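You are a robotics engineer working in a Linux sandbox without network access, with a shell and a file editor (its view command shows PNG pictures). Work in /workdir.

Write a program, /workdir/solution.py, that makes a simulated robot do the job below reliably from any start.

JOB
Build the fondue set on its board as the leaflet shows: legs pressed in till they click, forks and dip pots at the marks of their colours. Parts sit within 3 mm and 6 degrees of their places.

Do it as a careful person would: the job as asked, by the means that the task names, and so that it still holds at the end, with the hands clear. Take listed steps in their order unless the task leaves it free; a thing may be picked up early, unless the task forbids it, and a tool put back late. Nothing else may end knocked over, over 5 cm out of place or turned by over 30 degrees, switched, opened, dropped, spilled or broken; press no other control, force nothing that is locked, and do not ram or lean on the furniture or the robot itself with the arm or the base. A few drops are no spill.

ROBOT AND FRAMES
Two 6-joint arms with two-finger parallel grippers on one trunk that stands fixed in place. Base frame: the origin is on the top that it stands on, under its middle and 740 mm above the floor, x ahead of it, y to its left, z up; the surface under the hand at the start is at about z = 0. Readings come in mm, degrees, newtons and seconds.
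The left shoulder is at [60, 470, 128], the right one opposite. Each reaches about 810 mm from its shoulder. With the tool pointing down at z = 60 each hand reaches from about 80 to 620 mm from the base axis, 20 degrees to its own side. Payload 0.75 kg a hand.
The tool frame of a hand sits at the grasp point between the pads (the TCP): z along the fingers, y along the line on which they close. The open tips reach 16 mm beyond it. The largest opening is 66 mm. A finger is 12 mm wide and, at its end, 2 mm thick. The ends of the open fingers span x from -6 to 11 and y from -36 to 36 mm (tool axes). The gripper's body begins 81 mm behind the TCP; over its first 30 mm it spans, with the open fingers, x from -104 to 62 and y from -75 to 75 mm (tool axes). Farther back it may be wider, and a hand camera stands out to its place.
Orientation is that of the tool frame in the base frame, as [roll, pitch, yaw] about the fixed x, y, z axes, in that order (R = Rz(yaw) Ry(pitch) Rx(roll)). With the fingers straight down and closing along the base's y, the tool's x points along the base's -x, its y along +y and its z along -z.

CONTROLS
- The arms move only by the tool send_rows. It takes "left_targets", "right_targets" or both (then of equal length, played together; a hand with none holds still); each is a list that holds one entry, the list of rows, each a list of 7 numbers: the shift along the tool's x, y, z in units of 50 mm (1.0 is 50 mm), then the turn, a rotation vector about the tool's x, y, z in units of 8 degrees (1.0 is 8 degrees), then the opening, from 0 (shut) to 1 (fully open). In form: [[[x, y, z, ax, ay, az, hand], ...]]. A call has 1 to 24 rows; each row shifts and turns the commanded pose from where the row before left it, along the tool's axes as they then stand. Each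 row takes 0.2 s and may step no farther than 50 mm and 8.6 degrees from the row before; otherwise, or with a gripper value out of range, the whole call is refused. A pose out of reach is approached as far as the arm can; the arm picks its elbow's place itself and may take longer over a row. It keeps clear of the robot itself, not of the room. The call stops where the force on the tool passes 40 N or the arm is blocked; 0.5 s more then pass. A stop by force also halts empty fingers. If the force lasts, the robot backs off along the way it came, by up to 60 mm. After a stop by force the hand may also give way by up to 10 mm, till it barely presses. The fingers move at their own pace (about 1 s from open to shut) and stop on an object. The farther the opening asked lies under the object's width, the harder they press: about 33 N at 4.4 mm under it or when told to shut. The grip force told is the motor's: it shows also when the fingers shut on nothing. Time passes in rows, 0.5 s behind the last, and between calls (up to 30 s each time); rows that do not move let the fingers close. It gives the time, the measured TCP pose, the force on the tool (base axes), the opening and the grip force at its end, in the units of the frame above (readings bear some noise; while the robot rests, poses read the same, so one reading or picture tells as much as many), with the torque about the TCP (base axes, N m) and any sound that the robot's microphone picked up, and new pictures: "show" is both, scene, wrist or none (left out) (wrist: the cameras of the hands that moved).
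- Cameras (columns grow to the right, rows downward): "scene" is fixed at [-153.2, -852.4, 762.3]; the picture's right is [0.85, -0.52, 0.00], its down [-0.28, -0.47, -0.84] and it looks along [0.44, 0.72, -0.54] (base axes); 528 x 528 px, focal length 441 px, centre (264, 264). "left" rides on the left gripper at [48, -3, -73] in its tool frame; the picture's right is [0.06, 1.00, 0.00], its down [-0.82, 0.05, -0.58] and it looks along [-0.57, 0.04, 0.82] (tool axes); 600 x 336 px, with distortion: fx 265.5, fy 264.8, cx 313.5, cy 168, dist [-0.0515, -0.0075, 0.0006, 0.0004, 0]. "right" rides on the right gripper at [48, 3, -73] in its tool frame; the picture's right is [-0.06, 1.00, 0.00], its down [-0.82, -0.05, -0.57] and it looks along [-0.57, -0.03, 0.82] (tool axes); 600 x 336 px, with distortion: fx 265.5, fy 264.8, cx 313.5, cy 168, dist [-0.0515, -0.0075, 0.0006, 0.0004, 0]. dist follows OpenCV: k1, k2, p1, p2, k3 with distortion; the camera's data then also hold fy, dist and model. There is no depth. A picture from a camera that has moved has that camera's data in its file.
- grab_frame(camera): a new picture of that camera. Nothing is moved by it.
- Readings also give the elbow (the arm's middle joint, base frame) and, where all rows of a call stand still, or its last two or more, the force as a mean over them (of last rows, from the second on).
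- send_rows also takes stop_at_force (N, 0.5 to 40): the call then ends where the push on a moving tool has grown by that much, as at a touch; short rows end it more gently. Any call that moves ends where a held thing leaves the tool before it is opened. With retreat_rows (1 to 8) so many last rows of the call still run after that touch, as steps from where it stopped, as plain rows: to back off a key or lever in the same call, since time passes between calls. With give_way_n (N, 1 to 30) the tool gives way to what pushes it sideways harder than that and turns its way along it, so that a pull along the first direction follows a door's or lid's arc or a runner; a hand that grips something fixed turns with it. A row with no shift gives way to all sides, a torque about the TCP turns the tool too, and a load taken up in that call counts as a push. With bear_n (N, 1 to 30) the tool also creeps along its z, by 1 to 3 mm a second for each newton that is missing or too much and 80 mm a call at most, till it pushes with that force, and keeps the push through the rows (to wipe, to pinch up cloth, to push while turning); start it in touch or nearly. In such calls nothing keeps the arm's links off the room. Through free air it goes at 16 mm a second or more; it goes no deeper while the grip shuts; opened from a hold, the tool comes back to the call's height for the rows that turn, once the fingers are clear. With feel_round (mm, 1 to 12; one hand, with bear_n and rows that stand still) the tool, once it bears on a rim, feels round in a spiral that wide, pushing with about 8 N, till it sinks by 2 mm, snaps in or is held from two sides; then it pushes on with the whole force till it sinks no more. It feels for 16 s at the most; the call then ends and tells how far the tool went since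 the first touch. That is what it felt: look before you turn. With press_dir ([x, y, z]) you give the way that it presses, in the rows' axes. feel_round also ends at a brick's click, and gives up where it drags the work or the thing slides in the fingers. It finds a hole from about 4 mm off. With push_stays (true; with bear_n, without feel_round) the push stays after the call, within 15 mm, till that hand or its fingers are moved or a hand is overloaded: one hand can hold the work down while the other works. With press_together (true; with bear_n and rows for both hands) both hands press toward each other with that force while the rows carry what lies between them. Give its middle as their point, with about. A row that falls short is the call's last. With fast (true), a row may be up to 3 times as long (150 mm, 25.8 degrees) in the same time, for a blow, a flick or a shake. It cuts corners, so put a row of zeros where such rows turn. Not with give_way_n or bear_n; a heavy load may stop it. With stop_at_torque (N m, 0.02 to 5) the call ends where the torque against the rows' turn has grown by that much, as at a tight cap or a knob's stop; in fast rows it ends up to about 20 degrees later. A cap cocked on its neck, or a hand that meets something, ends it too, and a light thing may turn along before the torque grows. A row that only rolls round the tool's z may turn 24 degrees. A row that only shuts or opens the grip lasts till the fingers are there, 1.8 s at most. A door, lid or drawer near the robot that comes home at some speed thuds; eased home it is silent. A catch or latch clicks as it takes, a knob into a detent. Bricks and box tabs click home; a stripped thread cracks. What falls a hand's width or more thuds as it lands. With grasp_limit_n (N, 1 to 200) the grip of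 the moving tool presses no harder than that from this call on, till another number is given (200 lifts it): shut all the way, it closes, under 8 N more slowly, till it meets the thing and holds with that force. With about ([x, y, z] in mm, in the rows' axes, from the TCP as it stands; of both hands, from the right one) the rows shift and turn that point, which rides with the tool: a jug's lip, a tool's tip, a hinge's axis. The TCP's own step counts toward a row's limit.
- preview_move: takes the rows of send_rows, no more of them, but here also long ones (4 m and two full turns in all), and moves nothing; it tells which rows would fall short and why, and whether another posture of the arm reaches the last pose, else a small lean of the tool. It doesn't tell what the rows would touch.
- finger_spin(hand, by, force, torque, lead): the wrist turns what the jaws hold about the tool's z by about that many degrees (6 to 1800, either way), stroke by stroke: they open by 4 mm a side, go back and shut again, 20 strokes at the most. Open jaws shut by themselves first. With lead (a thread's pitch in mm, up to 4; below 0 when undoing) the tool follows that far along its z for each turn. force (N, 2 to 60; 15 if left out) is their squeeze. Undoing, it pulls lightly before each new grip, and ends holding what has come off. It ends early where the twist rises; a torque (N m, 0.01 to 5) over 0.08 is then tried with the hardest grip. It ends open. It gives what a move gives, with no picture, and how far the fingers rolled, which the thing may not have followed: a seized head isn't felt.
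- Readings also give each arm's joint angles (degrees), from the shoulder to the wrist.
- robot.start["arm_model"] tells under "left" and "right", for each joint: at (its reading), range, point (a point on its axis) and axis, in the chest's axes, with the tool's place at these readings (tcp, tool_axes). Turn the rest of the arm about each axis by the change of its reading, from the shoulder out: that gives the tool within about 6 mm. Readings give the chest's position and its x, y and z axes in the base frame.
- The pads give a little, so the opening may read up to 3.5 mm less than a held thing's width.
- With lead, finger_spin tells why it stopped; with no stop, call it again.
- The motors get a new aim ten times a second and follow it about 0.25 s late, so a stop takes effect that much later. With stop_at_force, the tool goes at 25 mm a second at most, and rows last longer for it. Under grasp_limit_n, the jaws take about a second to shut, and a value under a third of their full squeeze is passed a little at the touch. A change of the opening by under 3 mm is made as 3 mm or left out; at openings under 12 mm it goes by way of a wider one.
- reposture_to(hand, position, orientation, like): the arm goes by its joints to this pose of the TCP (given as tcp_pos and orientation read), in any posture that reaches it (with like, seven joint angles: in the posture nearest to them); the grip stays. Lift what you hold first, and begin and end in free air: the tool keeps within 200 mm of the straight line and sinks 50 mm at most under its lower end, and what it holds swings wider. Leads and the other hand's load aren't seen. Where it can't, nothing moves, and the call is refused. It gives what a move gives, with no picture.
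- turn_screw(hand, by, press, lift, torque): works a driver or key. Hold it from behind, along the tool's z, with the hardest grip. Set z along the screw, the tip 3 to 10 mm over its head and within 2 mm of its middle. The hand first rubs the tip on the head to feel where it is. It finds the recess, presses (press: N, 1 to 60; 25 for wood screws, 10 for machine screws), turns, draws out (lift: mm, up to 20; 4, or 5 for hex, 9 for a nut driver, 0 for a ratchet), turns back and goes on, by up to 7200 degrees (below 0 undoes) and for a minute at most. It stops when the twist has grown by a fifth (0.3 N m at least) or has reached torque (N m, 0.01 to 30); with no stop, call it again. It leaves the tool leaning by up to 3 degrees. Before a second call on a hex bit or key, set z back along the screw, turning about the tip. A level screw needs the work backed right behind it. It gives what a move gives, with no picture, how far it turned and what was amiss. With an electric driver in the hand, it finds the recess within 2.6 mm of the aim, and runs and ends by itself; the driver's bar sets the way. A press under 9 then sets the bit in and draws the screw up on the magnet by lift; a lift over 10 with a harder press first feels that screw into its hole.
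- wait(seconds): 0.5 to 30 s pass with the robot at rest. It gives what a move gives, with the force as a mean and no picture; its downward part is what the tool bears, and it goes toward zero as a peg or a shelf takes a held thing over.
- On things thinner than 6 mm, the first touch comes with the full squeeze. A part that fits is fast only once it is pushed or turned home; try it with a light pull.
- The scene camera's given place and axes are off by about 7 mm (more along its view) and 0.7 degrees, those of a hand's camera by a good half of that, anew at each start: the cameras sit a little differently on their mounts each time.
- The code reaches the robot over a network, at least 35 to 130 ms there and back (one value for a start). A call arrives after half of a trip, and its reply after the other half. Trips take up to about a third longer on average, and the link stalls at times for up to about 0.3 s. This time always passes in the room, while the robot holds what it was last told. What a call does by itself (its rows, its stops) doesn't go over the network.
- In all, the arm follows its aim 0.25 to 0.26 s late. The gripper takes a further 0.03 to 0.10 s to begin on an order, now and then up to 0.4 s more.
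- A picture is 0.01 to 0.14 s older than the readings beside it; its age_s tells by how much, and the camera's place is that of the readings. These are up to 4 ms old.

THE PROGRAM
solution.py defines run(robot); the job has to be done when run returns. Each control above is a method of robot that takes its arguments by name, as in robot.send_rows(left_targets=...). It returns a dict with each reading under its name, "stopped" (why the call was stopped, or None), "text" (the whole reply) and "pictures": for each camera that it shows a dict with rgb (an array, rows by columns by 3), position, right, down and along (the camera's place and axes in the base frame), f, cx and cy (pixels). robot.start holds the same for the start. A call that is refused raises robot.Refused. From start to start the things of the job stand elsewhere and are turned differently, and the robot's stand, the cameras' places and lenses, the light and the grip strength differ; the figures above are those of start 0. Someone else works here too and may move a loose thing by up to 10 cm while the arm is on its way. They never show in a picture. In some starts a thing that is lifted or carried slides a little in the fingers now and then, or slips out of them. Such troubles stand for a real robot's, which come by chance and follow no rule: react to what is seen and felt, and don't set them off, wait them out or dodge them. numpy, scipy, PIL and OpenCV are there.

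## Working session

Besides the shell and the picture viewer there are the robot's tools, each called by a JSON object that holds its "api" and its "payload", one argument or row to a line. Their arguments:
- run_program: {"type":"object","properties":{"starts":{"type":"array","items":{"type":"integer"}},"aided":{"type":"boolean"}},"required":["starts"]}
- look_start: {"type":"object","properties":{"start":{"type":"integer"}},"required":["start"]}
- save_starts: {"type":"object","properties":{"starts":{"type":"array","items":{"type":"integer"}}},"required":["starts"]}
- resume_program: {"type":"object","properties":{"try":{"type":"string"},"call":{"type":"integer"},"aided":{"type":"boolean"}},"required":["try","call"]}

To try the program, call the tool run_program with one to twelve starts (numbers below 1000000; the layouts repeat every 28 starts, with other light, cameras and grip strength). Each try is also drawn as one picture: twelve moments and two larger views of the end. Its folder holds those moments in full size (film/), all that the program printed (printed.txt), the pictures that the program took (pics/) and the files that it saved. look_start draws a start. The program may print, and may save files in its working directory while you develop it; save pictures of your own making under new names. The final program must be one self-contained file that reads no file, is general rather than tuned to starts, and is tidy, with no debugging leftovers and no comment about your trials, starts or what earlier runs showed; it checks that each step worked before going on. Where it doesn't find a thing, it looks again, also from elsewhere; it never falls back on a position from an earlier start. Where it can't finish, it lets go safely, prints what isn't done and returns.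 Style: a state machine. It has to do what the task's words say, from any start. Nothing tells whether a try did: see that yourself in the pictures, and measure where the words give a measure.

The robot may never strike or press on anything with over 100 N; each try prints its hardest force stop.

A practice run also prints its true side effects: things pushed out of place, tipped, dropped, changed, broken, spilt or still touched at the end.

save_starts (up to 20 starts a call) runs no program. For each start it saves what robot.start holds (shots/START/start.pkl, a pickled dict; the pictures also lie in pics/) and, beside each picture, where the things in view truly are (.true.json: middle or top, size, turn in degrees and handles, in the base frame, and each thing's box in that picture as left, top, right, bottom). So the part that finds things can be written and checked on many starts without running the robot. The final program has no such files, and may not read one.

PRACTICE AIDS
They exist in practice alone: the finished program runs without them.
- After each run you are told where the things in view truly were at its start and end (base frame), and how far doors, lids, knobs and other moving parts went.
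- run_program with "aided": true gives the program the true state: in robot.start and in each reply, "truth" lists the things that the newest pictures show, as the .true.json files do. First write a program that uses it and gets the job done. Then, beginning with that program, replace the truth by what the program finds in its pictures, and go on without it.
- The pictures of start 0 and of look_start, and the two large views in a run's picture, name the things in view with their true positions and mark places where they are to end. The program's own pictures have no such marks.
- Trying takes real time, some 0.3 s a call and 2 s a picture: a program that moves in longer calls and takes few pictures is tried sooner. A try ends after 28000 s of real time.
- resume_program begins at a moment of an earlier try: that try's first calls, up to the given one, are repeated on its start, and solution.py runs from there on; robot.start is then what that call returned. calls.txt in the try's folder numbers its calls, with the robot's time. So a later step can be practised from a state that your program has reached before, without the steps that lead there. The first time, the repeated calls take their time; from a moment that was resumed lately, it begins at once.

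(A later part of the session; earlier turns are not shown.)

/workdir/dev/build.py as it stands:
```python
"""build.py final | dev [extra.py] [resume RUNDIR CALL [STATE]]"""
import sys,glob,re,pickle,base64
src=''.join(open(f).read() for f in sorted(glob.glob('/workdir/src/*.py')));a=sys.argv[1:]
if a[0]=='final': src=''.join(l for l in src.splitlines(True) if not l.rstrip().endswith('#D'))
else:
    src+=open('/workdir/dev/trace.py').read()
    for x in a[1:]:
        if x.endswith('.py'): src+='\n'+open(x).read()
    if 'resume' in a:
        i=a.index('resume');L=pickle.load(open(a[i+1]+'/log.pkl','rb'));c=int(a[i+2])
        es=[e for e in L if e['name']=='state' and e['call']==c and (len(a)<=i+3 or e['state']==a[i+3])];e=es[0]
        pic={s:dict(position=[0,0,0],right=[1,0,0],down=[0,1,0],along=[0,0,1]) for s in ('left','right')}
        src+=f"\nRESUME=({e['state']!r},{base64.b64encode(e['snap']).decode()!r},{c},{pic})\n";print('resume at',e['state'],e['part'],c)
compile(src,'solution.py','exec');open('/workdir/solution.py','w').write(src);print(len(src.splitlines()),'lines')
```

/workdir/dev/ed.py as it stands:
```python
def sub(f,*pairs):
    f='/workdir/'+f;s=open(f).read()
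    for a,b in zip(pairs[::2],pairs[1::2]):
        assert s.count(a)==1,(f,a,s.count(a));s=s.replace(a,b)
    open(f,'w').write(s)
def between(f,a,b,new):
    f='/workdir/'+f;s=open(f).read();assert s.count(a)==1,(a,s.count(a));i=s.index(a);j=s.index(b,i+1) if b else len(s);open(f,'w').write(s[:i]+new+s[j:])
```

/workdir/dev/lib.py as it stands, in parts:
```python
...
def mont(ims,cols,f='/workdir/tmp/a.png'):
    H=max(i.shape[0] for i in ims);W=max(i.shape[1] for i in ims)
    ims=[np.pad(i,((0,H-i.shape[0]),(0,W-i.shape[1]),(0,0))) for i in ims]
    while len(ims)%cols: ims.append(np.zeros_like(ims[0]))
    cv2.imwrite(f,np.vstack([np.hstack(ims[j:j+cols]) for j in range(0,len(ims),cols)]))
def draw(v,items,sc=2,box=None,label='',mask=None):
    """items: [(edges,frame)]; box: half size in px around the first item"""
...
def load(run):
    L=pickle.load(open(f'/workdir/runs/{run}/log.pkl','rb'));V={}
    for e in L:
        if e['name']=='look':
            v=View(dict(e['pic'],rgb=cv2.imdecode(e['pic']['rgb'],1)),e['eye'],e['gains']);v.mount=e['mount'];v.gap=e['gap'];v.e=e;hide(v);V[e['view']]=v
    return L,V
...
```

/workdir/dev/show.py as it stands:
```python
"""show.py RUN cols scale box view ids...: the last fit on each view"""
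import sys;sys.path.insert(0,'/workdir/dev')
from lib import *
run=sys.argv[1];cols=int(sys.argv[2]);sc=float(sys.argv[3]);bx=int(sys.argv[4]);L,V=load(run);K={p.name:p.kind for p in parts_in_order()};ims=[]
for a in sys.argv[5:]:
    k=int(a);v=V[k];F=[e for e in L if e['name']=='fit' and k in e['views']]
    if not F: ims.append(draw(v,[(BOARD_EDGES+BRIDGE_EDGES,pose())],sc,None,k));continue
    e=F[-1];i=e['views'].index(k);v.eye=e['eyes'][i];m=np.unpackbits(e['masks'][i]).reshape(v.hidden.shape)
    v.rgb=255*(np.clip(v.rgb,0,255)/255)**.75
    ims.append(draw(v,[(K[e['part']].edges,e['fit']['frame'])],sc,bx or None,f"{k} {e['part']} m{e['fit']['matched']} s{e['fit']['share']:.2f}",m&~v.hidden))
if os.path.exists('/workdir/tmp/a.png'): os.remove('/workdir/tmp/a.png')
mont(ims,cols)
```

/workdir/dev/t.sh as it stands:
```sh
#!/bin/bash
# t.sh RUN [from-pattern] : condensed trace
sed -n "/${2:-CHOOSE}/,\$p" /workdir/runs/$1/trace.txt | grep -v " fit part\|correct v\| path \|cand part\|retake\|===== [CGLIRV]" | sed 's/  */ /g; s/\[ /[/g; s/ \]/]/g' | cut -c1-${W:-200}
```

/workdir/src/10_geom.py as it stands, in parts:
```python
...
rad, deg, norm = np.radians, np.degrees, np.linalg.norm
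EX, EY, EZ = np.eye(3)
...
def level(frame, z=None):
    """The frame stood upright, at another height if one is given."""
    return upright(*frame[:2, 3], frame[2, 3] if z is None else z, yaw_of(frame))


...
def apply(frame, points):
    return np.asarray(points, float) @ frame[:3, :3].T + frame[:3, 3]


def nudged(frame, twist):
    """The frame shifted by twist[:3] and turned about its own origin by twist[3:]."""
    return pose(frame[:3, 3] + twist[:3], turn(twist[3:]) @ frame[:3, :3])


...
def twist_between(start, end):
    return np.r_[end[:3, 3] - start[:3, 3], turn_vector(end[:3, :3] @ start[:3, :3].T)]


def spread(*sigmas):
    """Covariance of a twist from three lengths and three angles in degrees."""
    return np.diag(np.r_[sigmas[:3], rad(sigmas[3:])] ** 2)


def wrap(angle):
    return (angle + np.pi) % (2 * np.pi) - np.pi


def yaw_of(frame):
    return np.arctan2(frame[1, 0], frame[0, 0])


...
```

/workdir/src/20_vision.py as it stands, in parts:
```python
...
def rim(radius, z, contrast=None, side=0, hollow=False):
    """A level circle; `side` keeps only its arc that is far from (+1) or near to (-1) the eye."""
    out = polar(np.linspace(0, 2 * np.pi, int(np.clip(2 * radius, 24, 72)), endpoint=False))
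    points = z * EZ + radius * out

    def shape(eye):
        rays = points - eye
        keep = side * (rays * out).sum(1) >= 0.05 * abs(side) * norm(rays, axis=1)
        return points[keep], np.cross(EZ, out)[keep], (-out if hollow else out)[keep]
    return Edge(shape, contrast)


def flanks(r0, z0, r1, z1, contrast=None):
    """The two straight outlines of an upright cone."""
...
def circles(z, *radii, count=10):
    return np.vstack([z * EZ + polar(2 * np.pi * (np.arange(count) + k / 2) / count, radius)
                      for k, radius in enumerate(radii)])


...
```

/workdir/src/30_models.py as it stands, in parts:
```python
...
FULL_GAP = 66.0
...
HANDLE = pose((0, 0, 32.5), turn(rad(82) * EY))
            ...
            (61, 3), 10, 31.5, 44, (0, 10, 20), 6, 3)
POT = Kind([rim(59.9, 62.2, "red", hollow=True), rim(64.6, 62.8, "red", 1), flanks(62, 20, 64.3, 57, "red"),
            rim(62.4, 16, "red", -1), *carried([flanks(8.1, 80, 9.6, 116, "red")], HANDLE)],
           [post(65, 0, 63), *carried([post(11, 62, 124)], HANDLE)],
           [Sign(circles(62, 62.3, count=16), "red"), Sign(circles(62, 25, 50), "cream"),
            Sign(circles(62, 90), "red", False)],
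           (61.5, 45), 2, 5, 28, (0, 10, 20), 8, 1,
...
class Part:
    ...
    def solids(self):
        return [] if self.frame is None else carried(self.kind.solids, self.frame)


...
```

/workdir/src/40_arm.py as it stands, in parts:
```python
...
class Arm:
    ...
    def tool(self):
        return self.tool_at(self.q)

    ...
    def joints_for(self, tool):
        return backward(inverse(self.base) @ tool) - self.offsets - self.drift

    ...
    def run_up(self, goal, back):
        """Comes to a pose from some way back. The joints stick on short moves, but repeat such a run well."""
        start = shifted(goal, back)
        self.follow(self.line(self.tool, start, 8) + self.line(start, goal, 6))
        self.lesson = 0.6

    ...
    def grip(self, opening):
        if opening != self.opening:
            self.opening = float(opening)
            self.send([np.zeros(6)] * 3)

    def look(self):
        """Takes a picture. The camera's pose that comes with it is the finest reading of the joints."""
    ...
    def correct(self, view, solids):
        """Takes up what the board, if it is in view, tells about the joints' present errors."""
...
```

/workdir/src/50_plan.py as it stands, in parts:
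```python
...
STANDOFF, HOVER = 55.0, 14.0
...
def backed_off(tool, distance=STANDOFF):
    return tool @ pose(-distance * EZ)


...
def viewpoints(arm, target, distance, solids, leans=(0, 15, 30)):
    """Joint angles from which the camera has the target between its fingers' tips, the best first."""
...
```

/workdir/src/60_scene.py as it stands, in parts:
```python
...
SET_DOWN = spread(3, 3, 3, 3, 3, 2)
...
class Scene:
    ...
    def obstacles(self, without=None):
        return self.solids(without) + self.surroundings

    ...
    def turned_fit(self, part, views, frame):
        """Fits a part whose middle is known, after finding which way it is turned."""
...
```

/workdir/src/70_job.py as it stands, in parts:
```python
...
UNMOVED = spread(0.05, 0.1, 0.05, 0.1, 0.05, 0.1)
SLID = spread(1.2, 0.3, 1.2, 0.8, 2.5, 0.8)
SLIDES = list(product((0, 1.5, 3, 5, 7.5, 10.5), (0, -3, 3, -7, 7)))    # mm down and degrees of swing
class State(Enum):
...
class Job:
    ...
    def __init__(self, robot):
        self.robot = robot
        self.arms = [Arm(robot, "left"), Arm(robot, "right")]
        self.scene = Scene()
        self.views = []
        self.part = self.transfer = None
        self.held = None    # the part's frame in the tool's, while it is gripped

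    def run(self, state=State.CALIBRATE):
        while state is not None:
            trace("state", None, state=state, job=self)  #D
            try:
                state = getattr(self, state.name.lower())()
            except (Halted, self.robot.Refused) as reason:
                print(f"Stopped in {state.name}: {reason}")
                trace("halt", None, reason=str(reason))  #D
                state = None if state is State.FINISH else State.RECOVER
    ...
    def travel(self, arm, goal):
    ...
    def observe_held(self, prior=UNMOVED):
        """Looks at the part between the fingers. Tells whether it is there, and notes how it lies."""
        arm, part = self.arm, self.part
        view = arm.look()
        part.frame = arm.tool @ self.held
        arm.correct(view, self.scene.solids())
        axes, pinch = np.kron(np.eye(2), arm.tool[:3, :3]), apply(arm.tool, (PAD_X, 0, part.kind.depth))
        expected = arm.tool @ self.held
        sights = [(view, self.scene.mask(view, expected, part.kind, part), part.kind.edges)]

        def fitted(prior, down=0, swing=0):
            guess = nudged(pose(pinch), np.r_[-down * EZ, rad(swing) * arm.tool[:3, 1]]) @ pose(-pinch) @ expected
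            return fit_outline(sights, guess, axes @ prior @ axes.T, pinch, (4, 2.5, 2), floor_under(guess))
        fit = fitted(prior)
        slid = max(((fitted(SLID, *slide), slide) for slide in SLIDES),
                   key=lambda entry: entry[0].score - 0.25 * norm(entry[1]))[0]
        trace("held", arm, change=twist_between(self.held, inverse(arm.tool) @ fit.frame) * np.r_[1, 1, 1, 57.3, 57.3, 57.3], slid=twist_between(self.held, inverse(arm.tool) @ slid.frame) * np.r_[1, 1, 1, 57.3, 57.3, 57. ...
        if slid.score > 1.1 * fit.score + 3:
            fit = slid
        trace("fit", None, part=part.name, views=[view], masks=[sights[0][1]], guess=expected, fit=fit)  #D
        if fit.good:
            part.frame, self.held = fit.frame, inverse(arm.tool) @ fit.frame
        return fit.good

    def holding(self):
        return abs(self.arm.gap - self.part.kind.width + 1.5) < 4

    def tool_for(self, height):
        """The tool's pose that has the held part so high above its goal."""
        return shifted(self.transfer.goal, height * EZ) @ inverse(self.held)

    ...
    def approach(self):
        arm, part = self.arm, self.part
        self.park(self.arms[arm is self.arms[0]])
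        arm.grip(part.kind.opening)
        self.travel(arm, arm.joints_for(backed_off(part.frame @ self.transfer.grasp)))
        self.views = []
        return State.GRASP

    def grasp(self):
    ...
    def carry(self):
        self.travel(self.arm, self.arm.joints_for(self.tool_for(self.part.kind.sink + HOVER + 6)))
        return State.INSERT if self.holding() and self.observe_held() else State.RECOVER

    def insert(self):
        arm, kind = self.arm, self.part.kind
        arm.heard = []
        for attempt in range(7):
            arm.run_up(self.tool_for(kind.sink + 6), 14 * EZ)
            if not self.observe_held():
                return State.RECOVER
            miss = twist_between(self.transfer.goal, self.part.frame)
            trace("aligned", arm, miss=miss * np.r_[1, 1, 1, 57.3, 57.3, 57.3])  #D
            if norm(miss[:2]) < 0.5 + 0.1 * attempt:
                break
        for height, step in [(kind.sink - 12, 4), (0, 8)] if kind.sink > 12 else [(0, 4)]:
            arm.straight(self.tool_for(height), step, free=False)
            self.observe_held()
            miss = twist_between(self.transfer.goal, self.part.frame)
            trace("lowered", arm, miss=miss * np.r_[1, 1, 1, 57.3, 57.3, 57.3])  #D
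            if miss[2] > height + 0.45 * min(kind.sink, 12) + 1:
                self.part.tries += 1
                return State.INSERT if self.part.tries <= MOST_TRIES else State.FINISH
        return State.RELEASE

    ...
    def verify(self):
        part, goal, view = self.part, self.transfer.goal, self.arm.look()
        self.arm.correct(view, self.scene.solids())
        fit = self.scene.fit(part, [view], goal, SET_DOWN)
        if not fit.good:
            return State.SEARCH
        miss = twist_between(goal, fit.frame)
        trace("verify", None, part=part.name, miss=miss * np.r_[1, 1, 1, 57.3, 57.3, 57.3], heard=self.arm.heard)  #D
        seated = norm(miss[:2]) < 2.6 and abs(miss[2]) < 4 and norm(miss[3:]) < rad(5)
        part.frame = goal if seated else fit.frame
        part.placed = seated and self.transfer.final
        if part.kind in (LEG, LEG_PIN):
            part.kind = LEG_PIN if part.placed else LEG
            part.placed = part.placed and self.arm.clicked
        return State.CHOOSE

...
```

{"api": "resume_program", "payload": {
  "try": "012_start0",
  "call": 120
}}

```text
start 0: the program ran to its end; ended at 511 s after 164 calls; force stops 0; side effects: fondue pot is still touched; picture: runs/014_start0/film.png
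truly, at the start (base frame, mm): red fondue fork middle [304.0, 581.0, 106.0], turned -70.0 degrees; yellow fondue fork middle [338.0, 636.0, 106.0], turned -70.0 degrees; green fondue fork middle [351.0, 598.0, 106.0], turned -70.0 degrees; blue fondue fork middle [244.0, 602.0, 106.0], turned -70.0 degrees; white fondue fork middle [257.0, 564.0, 106.0], turned -70.0 degrees; purple fondue fork middle [291.0, 619.0, 106.0], turned -70.0 degrees; trivet ring middle [233.0, 382.0, 21.0], turned -90.0 degrees; spirit burner middle [73.0, 134.0, 18.0], turned 108.0 degrees; brass snuffer middle [454.0, 390.0, 12.0], turned -90.0 degrees; fondue pot middle [259.0, -430.0, 32.0], turned 173.0 degrees; fondue pot lid middle [588.0, -366.0, 20.0], turned 120.0 degrees; green dip pot middle [457.0, -236.0, 19.0], turned -179.0 degrees; yellow dip pot middle [67.0, -268.0, 19.0], turned 101.0 degrees; blue dip pot middle [340.0, -208.0, 19.0], turned -62.0 degrees; burner stand leg middle [263.0, 519.0, 53.0], turned -70.0 degrees; burner stand leg middle [319.0, 540.0, 53.0], turned -70.0 degrees
truly, at the end (base frame, mm): red fondue fork middle [304.0, 581.0, 106.0], turned -70.0 degrees; yellow fondue fork middle [338.0, 636.0, 106.0], turned -70.0 degrees; green fondue fork middle [351.0, 598.0, 106.0], turned -70.0 degrees; blue fondue fork middle [243.0, 602.0, 106.0], turned -70.0 degrees; white fondue fork middle [257.0, 564.0, 106.0], turned -70.0 degrees; purple fondue fork middle [291.0, 619.0, 106.0], turned -70.0 degrees; trivet ring middle [319.0, 50.0, 96.0], turned -90.0 degrees; spirit burner middle [319.0, 51.0, 29.0], turned 120.0 degrees; brass snuffer middle [320.0, 50.0, 52.0], turned -120.0 degrees; fondue pot middle [267.0, -446.0, 280.0], turned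 68.0 degrees; fondue pot lid middle [588.0, -366.0, 20.0], turned 120.0 degrees; green dip pot middle [457.0, -236.0, 19.0], turned -179.0 degrees; yellow dip pot middle [67.0, -268.0, 19.0], turned 101.0 degrees; blue dip pot middle [340.0, -208.0, 19.0], turned -62.0 degrees; burner stand leg middle [287.0, 107.0, 56.0], turned -137.0 degrees; burner stand leg middle [287.0, -7.0, 56.0], turned 129.0 degrees
Not done: the pot isn't in its place.
```

```bash
cd /workdir; W=190 dev/t.sh 014_start0 "PLAN" | grep -v "follow" | sed 's/held change=\[[^]]*\]/held/' | cut -c1-170
```

```text
120 0 ===== PLAN leg 1 cpu 1
120 0 l plan part=leg 1 cost=2.93 style=(1, 30) angle=0 steps=17 goal=[66. 0. 12.5] final=True
120 0 ===== APPROACH leg 1 cpu 1
127 249 l graspmiss miss=[-0.6 0.26 -0.48]
128 249 l gripping miss=[0.33 0.51 -0.99]
130 250 l held slid=[0.28 -0.41 -0.38 0.49 0.24 -0.31] scores=[39.6 39.05 0.89] at=[54.45 509.63 8.9] view=3
132 253 l held slid=[-0.03 0.13 -0.32 -0.03 -0.49 0.01] scores=[35.9 37.67 0.83] at=[54.95 509.85 32.89] view=4
 [216.27 48.6 -0.11]]
135 263 l held slid=[-0.02 0.19 -0.31 -0.22 -0.39 0.13] scores=[33.48 34.66 0.78] at=[65.12 2.3 40.02] view=5
137 266 l held slid=[-0.03 0.11 -0.33 -0.14 -0.52 0.09] scores=[33.53 36.67 0.78] at=[65.67 1.09 27.6] view=6
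137 266 l aligned miss=[-0.33 1.09 15.1 0.31 0.25 0.12]
139 268 l held slid=[-0.05 0.16 -0.12 -0.19 -0.42 0.12] scores=[35.53 37.69 0.8] at=[65.75 -0.63 28.22] view=7
139 268 l aligned miss=[-0.25 -0.63 15.72 0.02 0.16 -0.13]
141 271 l held slid=[0.04 0.12 -0.14 -0.15 -0.19 0.09] scores=[38.19 38.27 0.89] at=[66.6 0.36 29.3] view=8
141 271 l aligned miss=[0.6 0.36 16.8 0.07 -0.15 0.2]
143 274 l held slid=[-0.1 0.09 -0.19 -0.15 -0.41 0.09] scores=[40.17 40.84 0.91] at=[65.52 0.53 12.79] view=9
143 274 l lowered miss=[-0.48 0.53 0.29 0.18 -0.17 0.05]
146 278 verify part=leg 1 miss=[-0.56 0.27 0.36 -0.07 0.22 -0.] heard=[]
146 278 ===== PLAN leg 1 cpu 4
146 278 l plan part=leg 1 cost=0.00 style=(1, 10) angle=315 steps=17 goal=[66. 0. 12.5] final=True
146 278 ===== APPROACH leg 1 cpu 4
153 288 l gripping miss=[-0.67 0.09 -0.02]
154 290 ===== PRESS leg 1 cpu 5
154 290 l push astray=[0. 0. 0. 0. 0. 0.] f=[0.8 -2.3 7.1] gap=4.90
155 291 l push astray=[-0.09 -0.1 0.02 -0.06 0.07 0.03] f=[-3.1 4.2 6.3] gap=4.90
156 293 l push astray=[-0.19 0.09 0. -0. 0.11 0.03] f=[-2.2 2.1 10.3] gap=4.90
157 294 l push astray=[0.22 -0.49 -0.06 -0.18 -0.02 0.04] f=[-1. 0.9 13.9] gap=4.90
158 295 l push astray=[-0. 0.2 -0.21 0.04 0.03 0.01] f=[-3.1 3.7 17.4] gap=4.90
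159 297 l send {'rows': 4, 'options': {}} None ['heard: snap'] tcp [65.41 0.81 110.96] F [6. -6. 22.6] gap 4.9
159 297 l push astray=[-0.5 0.69 -1.52 0.11 0.09 0.01] f=[6. -6. 22.6] gap=4.90
163 302 verify part=leg 1 miss=[-0.48 0.53 0.49 -0.12 0.11 -0.] heard=['heard: snap']
163 302 ===== PLAN leg 2 cpu 5
163 302 l plan part=leg 2 cost=2.61 style=(1, 30) angle=345 steps=15 goal=[-33. -57.16 12.5] final=True
163 302 ===== APPROACH leg 2 cpu 5
170 317 l graspmiss miss=[-1.68 -1.27 0.42]
171 319 l graspmiss miss=[-0.85 -0.62 -0.35]
172 319 l gripping miss=[-0.24 -0.54 -0.81]
174 321 l held slid=[0.64 0.24 -1.4 -0.05 0.46 0.03] scores=[34.06 41.16 0.77] at=[-2.38 489.84 8.25] view=18
176 323 l held slid=[0.08 0.02 -0.27 -0. -0.17 0.] scores=[37.72 38.48 0.83] at=[-1.53 488.58 32.79] view=19
 [216.27 48.6 -0.11]]
179 334 l held slid=[-0.07 -0.11 1.05 0.08 -1.03 -0.05] scores=[31.97 38.8 0.7] at=[-33.85 -53.64 40.26] view=20
181 337 l held slid=[-0.03 -0.03 0.01 0.04 -0.12 -0.02] scores=[37.86 37.87 0.81] at=[-33.94 -55.79 28.18] view=21
181 337 l aligned miss=[-0.94 1.36 15.68 0.32 0.33 -0.13]
183 340 l held slid=[-0.01 -0.03 0.03 0.04 -0.08 -0.02] scores=[38.45 38.48 0.81] at=[-32.47 -56.67 29.05] view=22
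183 340 l aligned miss=[0.53 0.48 16.55 -0.07 -0.13 0.06]
185 342 l held slid=[0.01 -0.03 0. 0.02 -0.04 -0.01] scores=[38.9 38.95 0.83] at=[-33.33 -56.85 29.43] view=23
185 342 l aligned miss=[-0.33 0.31 16.93 0.06 -0.17 -0.17]
187 345 l held slid=[-0.05 -0.04 0.04 0.06 -0.12 -0.03] scores=[40.67 40.6 0.88] at=[-33.78 -56.61 13.01] view=24
187 345 l lowered miss=[-0.78 0.54 0.51 0.2 0.05 -0.05]
190 349 verify part=leg 2 miss=[-0.39 0.62 0.69 -0.2 -0.13 0.] heard=[]
190 349 ===== PLAN leg 2 cpu 8
190 349 r plan part=leg 2 cost=0.00 style=(1, 10) angle=120 steps=15 goal=[-33. -57.16 12.5] final=True
190 349 ===== APPROACH leg 2 cpu 8
198 367 r gripping miss=[0.46 0.1 1.17]
199 368 ===== PRESS leg 2 cpu 9
199 368 r push astray=[0. 0. 0. 0. 0. 0.] f=[1.6 0.7 6.7] gap=4.50
200 370 r push astray=[-0.21 -0.09 -0. -0.07 0.04 0.02] f=[-2.5 -4.1 6.4] gap=4.50
201 371 r push astray=[-0.21 -0.09 -0. -0.07 0.04 0.02] f=[-4.2 -7.3 8.5] gap=4.50
202 372 r push astray=[-0.21 -0.09 -0.11 -0.13 0.08 0.02] f=[-1.7 -5.6 13.] gap=4.50
203 374 r push astray=[-0.21 0.01 -0.21 -0.13 0.07 0.02] f=[-1.5 -2.6 18.] gap=4.50
204 375 r push astray=[-0.4 0.11 -0.09 -0.02 0.12 -0.01] f=[1.6 1.4 22.1] gap=4.50
205 377 r send {'rows': 4, 'options': {}} None ['heard: snap'] tcp [-33.98 -58.07 108.89] F [1.3 0.9 27.5] gap 4.5
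205 377 r push astray=[-0.11 -0.59 -1.01 -0.2 0.13 -0.03] f=[1.3 0.9 27.5] gap=4.50
209 383 verify part=leg 2 miss=[-0.34 -0.19 -1.38 -0.09 0.13 -0.] heard=['heard: snap']
209 383 ===== PLAN leg 3 cpu 9
209 383 l plan part=leg 3 cost=3.30 style=(1, 30) angle=345 steps=21 goal=[-33. 57.16 12.5] final=True
209 383 ===== APPROACH leg 3 cpu 9
215 398 l graspmiss miss=[-1.48 -0.84 -0.11]
216 398 l gripping miss=[-0.26 -0.25 -0.61]
218 400 l held slid=[-0.01 0.47 -0.76 -0.24 -0.37 0.14] scores=[38.21 39.65 0.85] at=[-58.38 468.94 9.11] view=33
220 402 l held slid=[0.07 -0.02 -0.39 -0.03 -0.21 0.02] scores=[37.87 39.06 0.85] at=[-57.6 468.75 33.24] view=34
 [216.27 48.6 -0.11]]
223 411 l held slid=[-0.03 -0.08 -0.56 0.03 -0.58 -0.02] scores=[35.85 38.39 0.81] at=[-36.3 58.79 40.94] view=35
225 414 l held slid=[-0.01 -0.12 -0.54 0.05 -0.47 -0.03] scores=[35.36 38.61 0.81] at=[-34.49 57.45 28.32] view=36
225 414 l aligned miss=[-1.49 0.29 15.82 0.2 0.22 0.]
227 417 l held slid=[-0.02 -0.12 -0.58 0.05 -0.55 -0.03] scores=[35.41 37.14 0.81] at=[-33.35 57.26 28.18] view=37
227 417 l aligned miss=[-0.35 0.1 15.68 0.09 -0.07 0.15]
229 419 l held slid=[0.51 -0.02 -0.71 -0.03 0.16 0.02] scores=[34.47 39.11 0.79] at=[-33.31 57.57 12.93] view=38
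229 419 l lowered miss=[-0.31 0.42 0.43 0.11 -0.02 -0.14]
232 424 verify part=leg 3 miss=[-2.19 -0.89 1.5 -0.11 -0.03 0.] heard=[]
232 424 ===== PLAN leg 3 cpu 12
232 424 l plan part=leg 3 cost=0.00 style=(1, 10) angle=240 steps=21 goal=[-33. 57.16 12.5] final=True
232 424 ===== APPROACH leg 3 cpu 12
239 435 l gripping miss=[0.77 1.2 -0.76]
240 437 ===== PRESS leg 3 cpu 13
240 437 l push astray=[0. 0. 0. 0. 0. 0.] f=[-1.1 3.7 3.9] gap=4.90
241 438 l push astray=[0.64 -1.36 -0.23 -0.37 -0.25 0.] f=[3.5 -5. 13.8] gap=4.90
242 440 l push astray=[0.12 -0.88 -0.36 -0.22 -0.14 -0.02] f=[0.2 -2.4 12.9] gap=4.90
243 441 l send {'rows': 4, 'options': {}} None ['heard: snap'] tcp [-34.14 59.45 111.59] F [-0.3 0.2 15.1] gap 4.9
243 441 l push astray=[-0.8 -0.3 -1.09 -0.03 0.04 0.03] f=[-0.3 0.2 15.1] gap=4.90
247 446 verify part=leg 3 miss=[-0.22 0.4 0.36 -0.12 -0.05 -0.] heard=['heard: snap']
247 446 ===== PLAN trivet ring cpu 13
247 446 l plan part=trivet ring cost=0.08 style=(-1, 0) angle=0 steps=0 goal=[0. 0. 93.5] final=True
247 446 ===== APPROACH trivet ring cpu 13
253 457 l graspmiss miss=[1.75 0.72 -0.3]
254 460 l graspmiss miss=[1.34 0.91 -0.39]
255 460 l gripping miss=[0.99 1.01 -0.1]
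257 462 l held slid=[0.69 -0.06 -0.21 -0.23 -0.14 0.42] scores=[49.44 50.87 0.87] at=[-87.1 332.47 17.94] view=47
259 464 l held slid=[1.11 0.01 0.57 -0.61 -0.02 0.67] scores=[33.22 52.2 0.59] at=[-86.88 334.02 35.48] view=48
260 470 l send {'rows': 24, 'options': {}} None [] tcp [59.42 -0.83 134.44] F [16.8 -21.3 0.9] gap 30.8
261 471 l send {'rows': 3, 'options': {}} None [] tcp [59.29 -0.67 128.36] F [17.2 -21.7 2.] gap 30.8
262 471 l held slid=[0.13 -0.06 0.04 -0.07 -0.09 0.14] scores=[51.16 51.77 0.93] at=[-1.64 1.22 116.19] view=49
263 474 l send {'rows': 8, 'options': {}} None [] tcp [60.47 -1.2 116.62] F [14.7 -20.5 -0.3] gap 30.8
264 474 l held slid=[0.1 -0.1 0.04 -0.11 -0.07 0.08] scores=[51.89 52.39 0.93] at=[-0.78 0.53 103.74] view=50
264 474 l aligned miss=[-0.78 0.53 10.24 0.12 0.07 -0.15]
266 476 l held slid=[-0.06 -0.09 -0.02 -0.18 0.17 -0.11] scores=[52.16 52.51 0.93] at=[-0.99 0.45 101.13] view=51
266 476 l aligned miss=[-0.99 0.45 7.63 0.43 0.36 -0.14]
268 479 l held slid=[0.14 -0.04 -0.04 -0.13 -0.21 0.04] scores=[53.34 52.99 0.98] at=[-0.52 -0.34 109.42] view=52
268 479 l aligned miss=[-0.52 -0.34 15.92 -0.36 -0.3 -0.17]
270 482 l held slid=[0.09 -0.09 0.04 -0.22 -0.12 0.] scores=[52.99 53.19 0.97] at=[-0.82 0.29 92.9] view=53
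270 482 l lowered miss=[-0.82 0.29 -0.6 0.15 0.06 -0.19]
273 486 verify part=trivet ring miss=[-0.59 -0.22 -0.74 0.21 -0. 0.04] heard=[]
273 486 ===== PLAN pot cpu 15
273 486 r plan part=pot cost=0.19 style=(1, 0) angle=255 steps=0 goal=[0. 0. 91.5] final=True
273 486 ===== APPROACH pot cpu 15
280 504 r graspmiss miss=[-0.03 -0.59 -0.53]
281 504 r gripping miss=[-0.12 -0.72 -0.67]
283 505 r held slid=[0.25 0.13 -0. -0.29 0.89 0.14] scores=[6.64 6.42 0.28] at=[-58.16 -452.29 -0.19] view=58
283 505 ===== FINISH pot cpu 16
```

```bash
cd /workdir && export OMP_NUM_THREADS=1 OPENBLAS_NUM_THREADS=1 && python3 dev/show.py 014_start0 2 1.2 0 47 52 54 55 56 58
```

```text
(no output)
```

View /workdir/tmp/a.png

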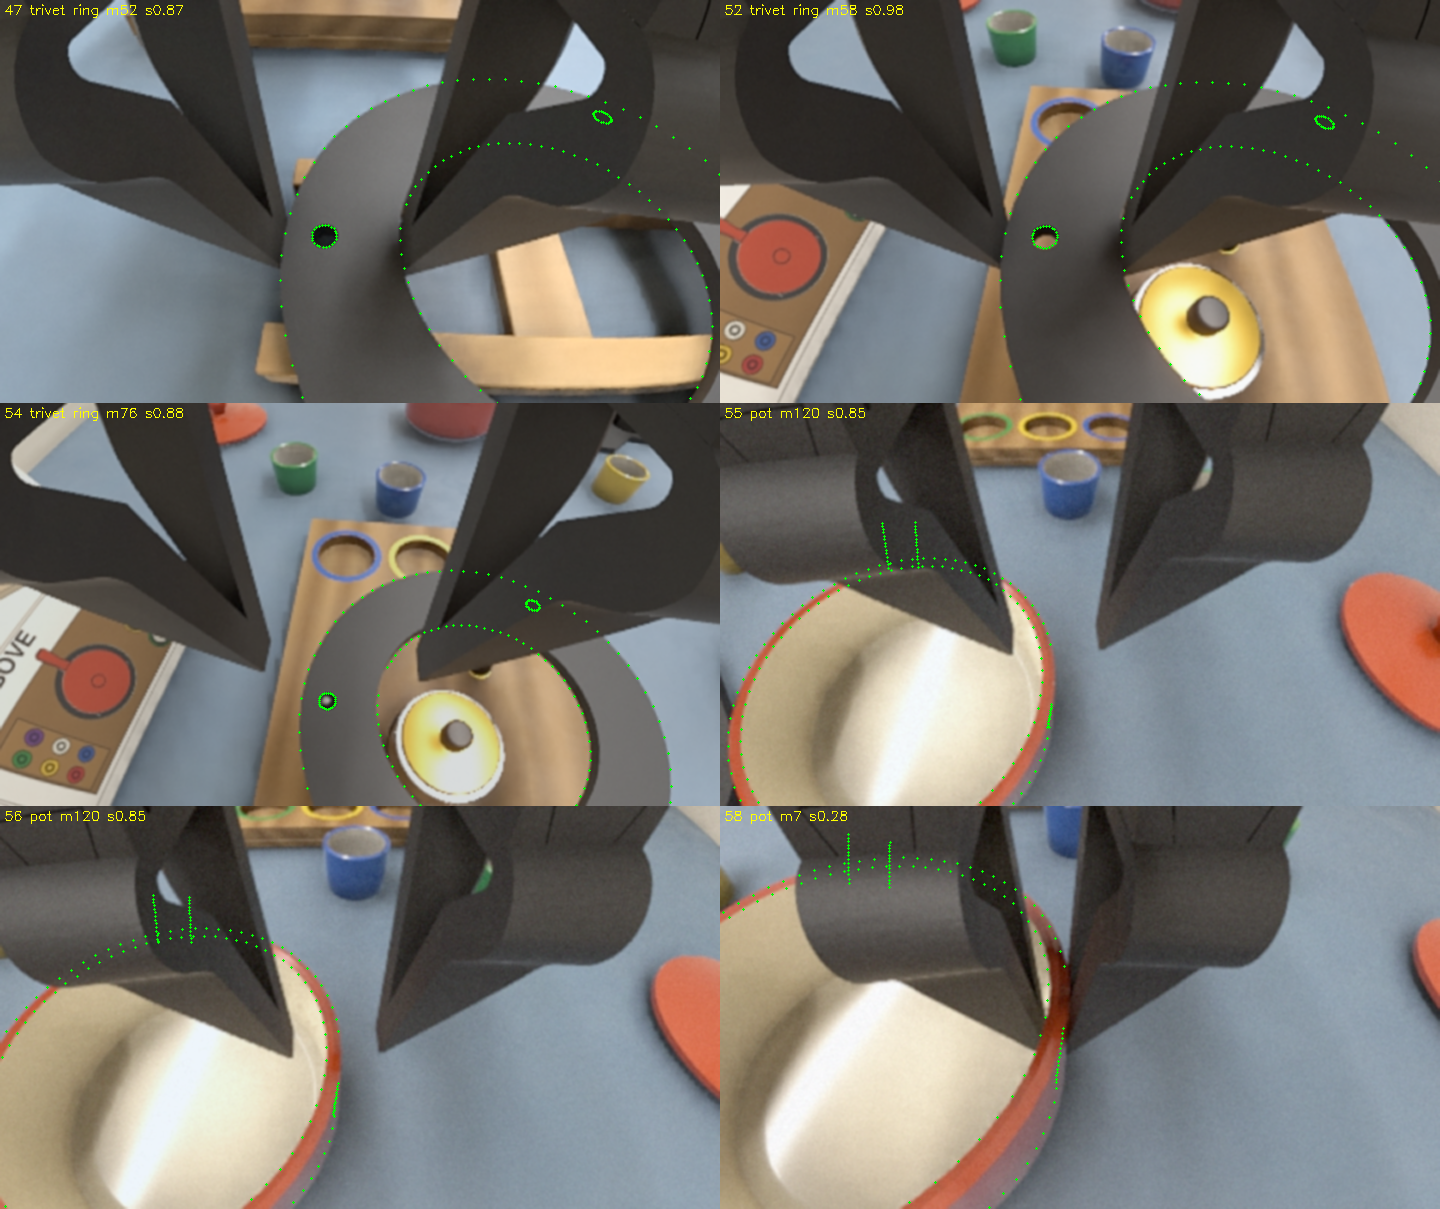

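```bash
cd /workdir && cat > tmp/z.py <<'E'
import sys;sys.path.insert(0,'/workdir/dev')
from lib import *
L,V=load('014_start0');ims=[]
fr=[e for e in L if e['name']=='fit' and e['views']==[55,56]][-1]['fit']['frame']
print(fr)
for k in (57,58):
    v=V[k];P=np.vstack([circles(62.2,59.9,count=200),circles(62.8,64.6,count=200),circles(16,62.4,count=60)])
    im=draw(v,[(P,fr)],3,None,k);ims.append(im[100:,:1000])
os.remove('tmp/a.png');mont(ims,2)
E
python3 tmp/z.py
```

```text
[[  -0.3    -0.95    0.    -58.14]
 [   0.95   -0.3     0.   -452.53]
 [  -0.      0.      1.     -0.05]
 [   0.      0.      0.      1.  ]]
```

View /workdir/tmp/a.png

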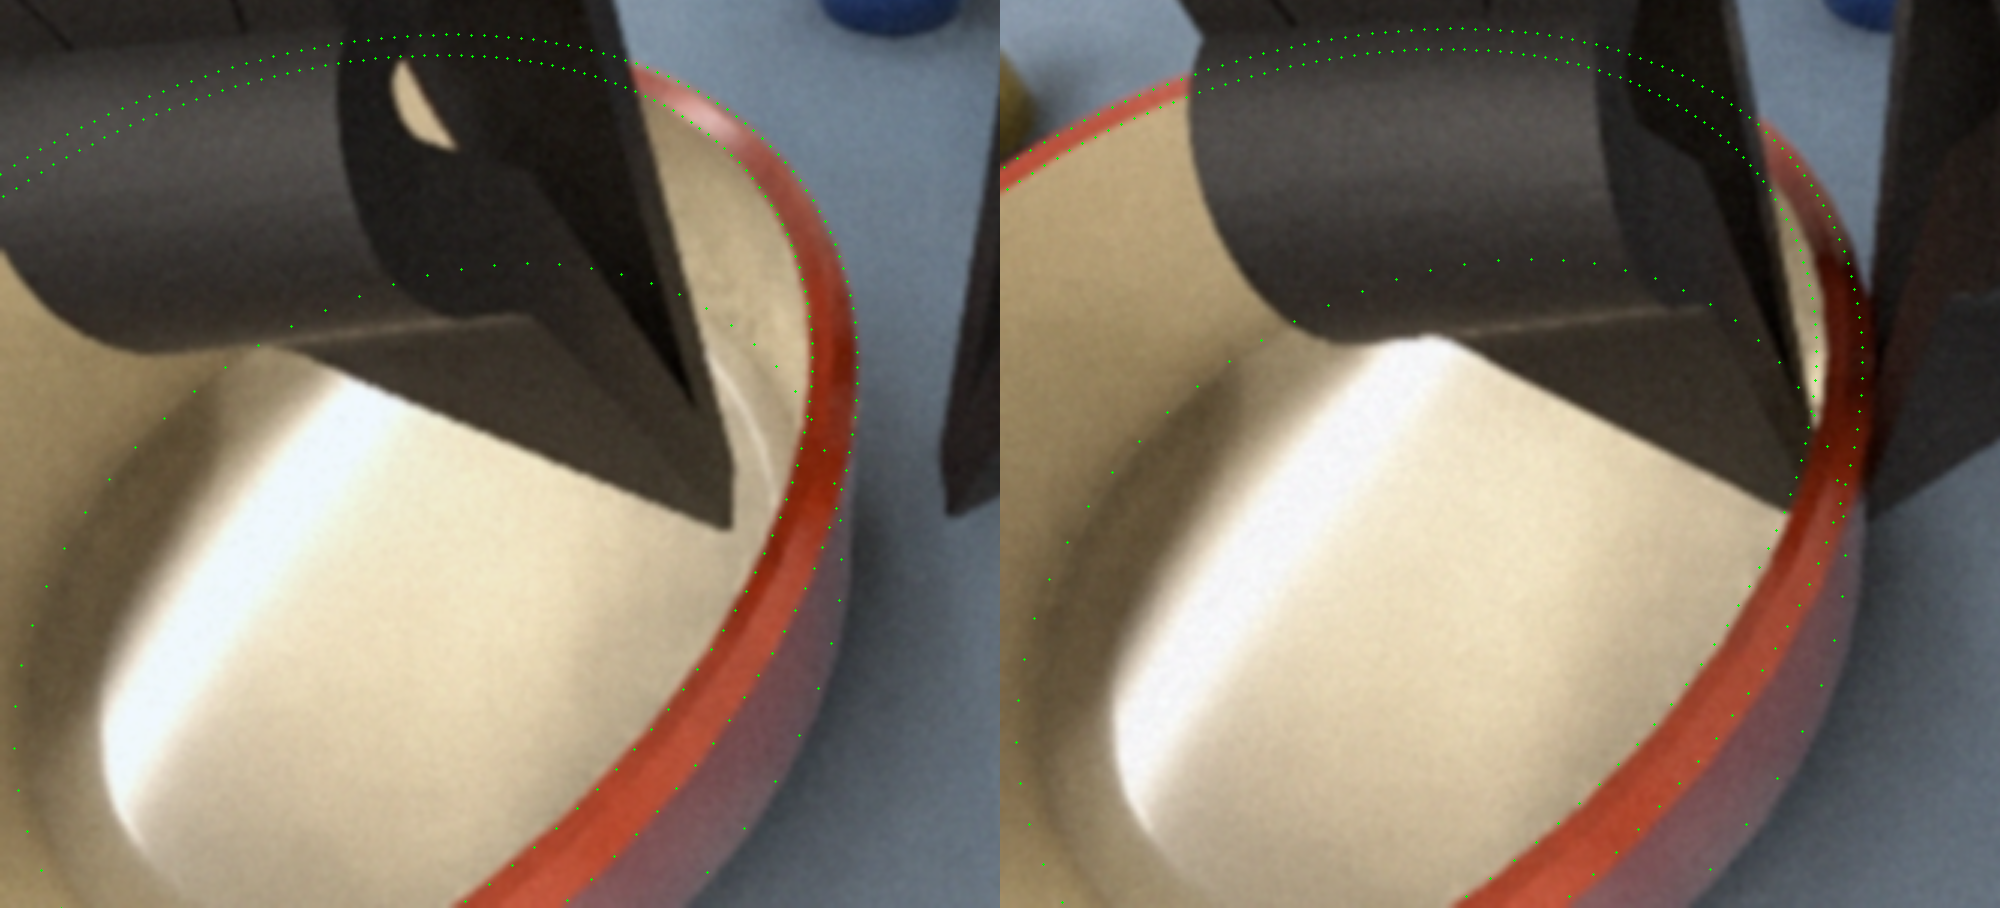

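```bash
cd /workdir && W=190 dev/t.sh 014_start0 "PLAN trivet" | grep "follow\|aligned" | cut -c1-170 | head -20; grep "correct v" runs/014_start0/trace.txt | sed 's/  */ /g' | sed -n '30,56p' | cut -c1-130
```

```text
249 453 l follow [-24.22 332.12 87.4] dq [-0.39 0.14 0.17 -0.27 0.01 -0.47] way ++++-+ F [0.7 -1.1 5.4]
251 455 l follow [-25.65 331.93 65.75] dq [-0.24 0.05 0.08 -0.22 -0.04 0.12] way .++--+ F [0.2 0.6 5.6]
253 457 l follow [-25.97 332.08 31.42] dq [-0.32 0.15 -0.1 -0.17 0.15 -0.41] way .++--+ F [1.3 -0.4 5.6]
254 460 l follow [-25.76 331.68 31.52] dq [-0.31 0.07 0.01 -0.06 0.04 -0.11] way -++--- F [2.3 0.3 6.3]
258 464 l follow [-26. 332.1 47.95] dq [-0.12 -0.62 -0.02 -0.28 0.18 -0.33] way ---++- F [1.3 0.8 -11.5]
261 471 l follow [59.29 -0.67 128.36] dq [0.05 -0.02 -0.73 0.14 0.17 -0.12] way --+--- F [17.2 -21.7 2.]
263 474 l follow [60.47 -1.2 116.62] dq [0.04 0.18 -0.66 -0.01 0.45 -0.09] way ..+.-. F [14.7 -20.5 -0.3]
264 474 l aligned miss=[-0.78 0.53 10.24 0.12 0.07 -0.15]
265 476 l follow [60.55 -1.27 113.85] dq [0.05 -0.25 -0.42 -0.03 0.26 -0.05] way .++.-. F [2.9 -2.7 1.7]
266 476 l aligned miss=[-0.99 0.45 7.63 0.43 0.36 -0.14]
267 479 l follow [60.37 -1.79 122.53] dq [0.1 0.61 -0.3 -0.01 0.17 -0.05] way .-+.-. F [13.8 -17.7 1.5]
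268 479 l aligned miss=[-0.52 -0.34 15.92 -0.36 -0.3 -0.17]
269 482 l follow [60.43 -1.08 105.9] dq [0.03 0.1 -0.27 0.04 0.03 -0.14] way .++.-. F [-4. 5.6 3.]
272 486 l follow [60.23 -1.13 159.55] dq [0.02 0.15 -0.42 -0.01 0.05 0.07] way .+-.+. F [-14.1 18.1 -7.3]
274 492 l follow [-43.28 467.98 303.95] dq [-0.35 0.05 0.78 -0.08 -0.18 -0.7] way +-+++- F [9.4 0.9 5.8]
276 499 r follow [5.93 -446.46 103.63] dq [0.02 0.21 0.12 0.03 0.5 -0.09] way +++.-- F [1.8 -0.3 5.1]
278 501 r follow [4.62 -447.25 81.94] dq [-0.1 -0.01 0.21 0.12 0.04 0.05] way .++.-- F [1.7 1.2 4.7]
280 504 r follow [3.85 -447.71 47.39] dq [-0.07 0.09 0.02 0.16 0.09 -0.17] way .++.-+ F [1.3 0.1 4.9]
284 511 r follow [-37.84 -567.29 296.87] dq [0.03 -0.91 0.1 -0.03 -0.31 0.2] way ---+++ F [2. -1.1 -9.4]
220 402 l correct v34 m0 s0.00 [0. 0. 0. 0. 0. 0.] drift [ 0. 0. -0. -0. -0. 0.]
223 411 l correct v35 m12 s1.00 [ 0.67 -0.53 -0.14 -0.05 -0.08 -0.19] drift [ 0. 0. -0. -0. -0. 0.]
225 414 l correct v36 m15 s0.88 [ 0.61 -0.41 -0.29 -0.05 -0.08 -0.14] drift [ 0. 0. -0. -0. -0. 0.]
227 417 l correct v37 m15 s0.94 [ 0.48 -0.74 -0.35 -0.09 -0.06 -0.21] drift [ 0. 0. -0. -0. -0. 0.]
229 419 l correct v38 m8 s0.62 [ 0.89 1.05 -0.16 0.27 -0.07 -0.01] drift [ 0. 0. -0. -0. -0. 0.]
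232 424 l correct v39 m33 s0.87 [-0.42 -0.74 0.5 -0.2 0.01 -0.04] drift [ 0. 0. -0. -0. -0. 0.]
235 431 l correct v40 m100 s0.92 [ 0.16 -0.1 0.06 0.01 -0.03 0. ] drift [-0. -0. -0. -0. -0. -0.]
237 433 l correct v41 m82 s0.92 [ 0.11 -0.25 -0.48 -0.03 0.02 -0.03] drift [-0.01 0.02 -0.04 0.03 -0. -0.01]
247 446 l correct v43 m101 s0.91 [ 0.09 0.37 0.31 0.07 0. -0.01] drift [ 0. 0.07 -0.02 -0.01 -0.08 0.04]
250 453 l correct v44 m2 s1.00 [ 0.31 0.03 0.04 -0.01 -0.07 0.06] drift [ 0. 0.01 -0.01 0. 0.01 0.01]
252 455 l correct v45 m2 s1.00 [ 0.42 0.04 0.04 -0.01 -0.1 0.09] drift [ 0. 0.01 -0.01 0. 0.01 0.01]
257 462 l correct v47 m0 s0.00 [0. 0. 0. 0. 0. 0.] drift [ 0. 0.01 -0.01 0. 0. 0.01]
259 464 l correct v48 m0 s0.00 [0. 0. 0. 0. 0. 0.] drift [ 0. 0. -0.01 0. 0. 0.01]
262 471 l correct v49 m65 s1.00 [ 0.33 0.03 0.19 -0.03 -0.07 0.06] drift [ 0. 0. -0. 0. 0. 0.]
264 474 l correct v50 m74 s1.00 [ 0.02 0.14 -0.1 0.03 0.02 0.05] drift [ 0.01 -0.01 -0.01 0.03 -0.04 -0.04]
266 476 l correct v51 m78 s1.00 [-0.21 0.07 -0.07 0.03 0.05 0.01] drift [ 0.02 -0. -0.01 0.04 -0.01 -0.08]
268 479 l correct v52 m66 s1.00 [ 0.1 -0.05 0.07 -0.01 -0.03 0.01] drift [ 0.02 -0. 0. 0.02 0.03 -0.09]
270 482 l correct v53 m85 s1.00 [ 0.11 0.11 -0.05 0.03 -0.03 -0.02] drift [ 0.02 -0. -0. 0.03 0.01 -0.09]
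273 486 l correct v54 m151 s0.87 [-0.33 -0.01 -0.17 0.04 0.06 0.06] drift [ 0.01 -0. -0. 0.05 0.01 -0.05]
277 499 r correct v55 m145 s0.69 [ 0.52 -0.47 -0.21 -0.12 -0.12 -0.07] drift [-0. 0. 0. 0. -0.01 -0. ]
279 501 r correct v56 m64 s0.69 [ 0.07 -0.12 -0.01 -0.02 -0.02 -0. ] drift [-0.01 0.03 0.01 -0.14 -0.11 0.11]
283 505 r correct v58 m0 s0.00 [0. 0. 0. 0. 0. 0.] drift [-0.02 0.03 0.01 -0.14 -0.1 0.1 ]
```

```bash
cd /workdir && python3 - <<'E'
import sys;sys.path.insert(0,'dev')
from ed import *
sub('src/20_vision.py','int(np.clip(2 * radius, 24, 72))','int(np.clip(2.2 * radius, 24, 140))')
sub('src/30_models.py','rim(64.6, 62.8, "red", 1), flanks(62, 20, 64.3, 57, "red"),\n            rim(62.4, 16, "red", -1), ','rim(64.6, 62.6, "red"),\n            ')
sub('src/70_job.py','rad(swing) * arm.tool[:3, 1]]','rad(swing) * hinge]',
'        expected = arm.tool @ self.held\n','        expected, hinge = arm.tool @ self.held, arm.tool[:3, 0 if part.kind.pinch[0] else 1]\n',
'SLID = spread(1.2, 0.3, 1.2, 0.8, 2.5, 0.8)','SLID = spread(1.2, 0.4, 1.2, 2, 2.5, 1)',
'arm.run_up(self.tool_for(kind.sink + 6), 14 * EZ)','arm.run_up(self.tool_for(kind.sink + 8), 14 * EZ)',
'self.tool_for(self.part.kind.sink + HOVER + 6)','self.tool_for(self.part.kind.sink + HOVER + 8)',
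'''        arm.grip(part.kind.opening)
        self.travel(arm, arm.joints_for(backed_off(part.frame @ self.transfer.grasp)))
        self.views = []
        return State.GRASP
''','''        self.views = []
        if part.kind is POT:
            fit = self.look_at_handle(part.frame)
            if not fit:
                return State.SEARCH
            miss, part.frame = twist_between(part.frame, fit.frame), level(fit.frame, part.frame[2, 3])
            if norm(miss[:2]) > 15 or abs(miss[5]) > rad(10):
                return State.PLAN
        arm.grip(part.kind.opening)
        self.travel(arm, arm.joints_for(backed_off(part.frame @ self.transfer.grasp)))
        return State.GRASP
''',
'''    def holding(self):''','''    def look_at_handle(self, frame):
        """Fits the pot from farther up, since the fingers hide its handle from close by."""
        arm = self.arm
        arm.grip(FULL_GAP)
        for q in viewpoints(arm, apply(frame @ HANDLE, 70 * EZ), 250, self.scene.obstacles())[:1]:
            self.travel(arm, q)
        view = arm.look()
        arm.correct(view, self.scene.solids())
        self.views = [view]
        fit = self.scene.turned_fit(self.part, [view], self.scene.fit(self.part, [view], frame, SET_DOWN).frame)
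        return fit.good and fit

    def holding(self):''',
'''        fit = self.scene.fit(part, [view], goal, SET_DOWN)
        if not fit.good:
            return State.SEARCH
''','''        fit = self.scene.fit(part, [view], goal, SET_DOWN)
        if not fit.good:
            return State.SEARCH
        if part.kind is POT:
            seen = self.look_at_handle(fit.frame)
            fit.frame = nudged(fit.frame, np.r_[np.zeros(5), wrap(yaw_of(seen.frame) - yaw_of(fit.frame)) if seen else 0])
''')
E
python3 dev/build.py dev resume runs/014_start0 273 PLAN; tail -3 runs/014_start0/calls.txt; grep -n "^27[234] " runs/014_start0/calls.txt
```

```text
resume at PLAN pot 273
1627 lines
282 505.3 s send_rows
283 505.4 s grab_frame
284 510.8 s send_rows
272:272 486.2 s send_rows
273:273 486.3 s grab_frame
274:274 492.0 s send_rows
```

{"api": "resume_program", "payload": {
  "try": "014_start0",
  "call": 273
}}

```text
start 0: the program ran to its end; ended at 515 s after 16 calls; force stops 0; side effects: fondue pot is still touched; picture: runs/015_start0/film.png
truly, at the start (base frame, mm): red fondue fork middle [304.0, 581.0, 106.0], turned -70.0 degrees; yellow fondue fork middle [338.0, 636.0, 106.0], turned -70.0 degrees; green fondue fork middle [351.0, 598.0, 106.0], turned -70.0 degrees; blue fondue fork middle [244.0, 602.0, 106.0], turned -70.0 degrees; white fondue fork middle [257.0, 564.0, 106.0], turned -70.0 degrees; purple fondue fork middle [291.0, 619.0, 106.0], turned -70.0 degrees; trivet ring middle [233.0, 382.0, 21.0], turned -90.0 degrees; spirit burner middle [73.0, 134.0, 18.0], turned 108.0 degrees; brass snuffer middle [454.0, 390.0, 12.0], turned -90.0 degrees; fondue pot middle [259.0, -430.0, 32.0], turned 173.0 degrees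; fondue pot lid middle [588.0, -366.0, 20.0], turned 120.0 degrees; green dip pot middle [457.0, -236.0, 19.0], turned -179.0 degrees; yellow dip pot middle [67.0, -268.0, 19.0], turned 101.0 degrees; blue dip pot middle [340.0, -208.0, 19.0], turned -62.0 degrees; burner stand leg middle [263.0, 519.0, 53.0], turned -70.0 degrees; burner stand leg middle [319.0, 540.0, 53.0], turned -70.0 degrees
truly, at the end (base frame, mm): red fondue fork middle [304.0, 581.0, 106.0], turned -70.0 degrees; yellow fondue fork middle [338.0, 636.0, 106.0], turned -70.0 degrees; green fondue fork middle [351.0, 598.0, 106.0], turned -70.0 degrees; blue fondue fork middle [244.0, 602.0, 106.0], turned -70.0 degrees; white fondue fork middle [257.0, 564.0, 106.0], turned -70.0 degrees; purple fondue fork middle [291.0, 619.0, 106.0], turned -70.0 degrees; trivet ring middle [320.0, 50.0, 96.0], turned -90.0 degrees; spirit burner middle [319.0, 51.0, 29.0], turned 120.0 degrees; brass snuffer middle [320.0, 50.0, 52.0], turned -120.0 degrees; fondue pot middle [294.0, -486.0, 281.0], turned -175.0 degrees; fondue pot lid middle [588.0, -366.0, 20.0], turned 120.0 degrees; green dip pot middle [457.0, -236.0, 19.0], turned -179.0 degrees; yellow dip pot middle [67.0, -268.0, 19.0], turned 101.0 degrees; blue dip pot middle [340.0, -208.0, 19.0], turned -62.0 degrees; burner stand leg middle [287.0, 107.0, 56.0], turned -132.0 degrees; burner stand leg middle [287.0, -7.0, 56.0], turned 122.0 degrees
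Not done: the pot isn't in its place.
```

```bash
cd /workdir; W=190 dev/t.sh 015_start0 "PLAN" | grep -v "follow\|APPROACH\|== PLAN" | sed 's/held change=\[[^]]*\]/held/' | cut -c1-150
```

```text
273 0 r plan part=pot cost=0.19 style=(1, 0) angle=255 steps=0 goal=[0. 0. 91.5] final=True
277 497 r plan part=pot cost=0.14 style=(1, 0) angle=255 steps=0 goal=[0. 0. 91.5] final=True
285 510 r graspmiss miss=[-0.41 -0.5 0.16]
286 510 r gripping miss=[-0.48 0.01 0.4]
288 511 r held slid=[0.1 -5.42 8.05 6.38 0.33 0.06] scores=[2.28 7.55 0.07] at=[-58.87 -450.14 -0.79] view=5
288 511 ===== FINISH pot cpu 2
```

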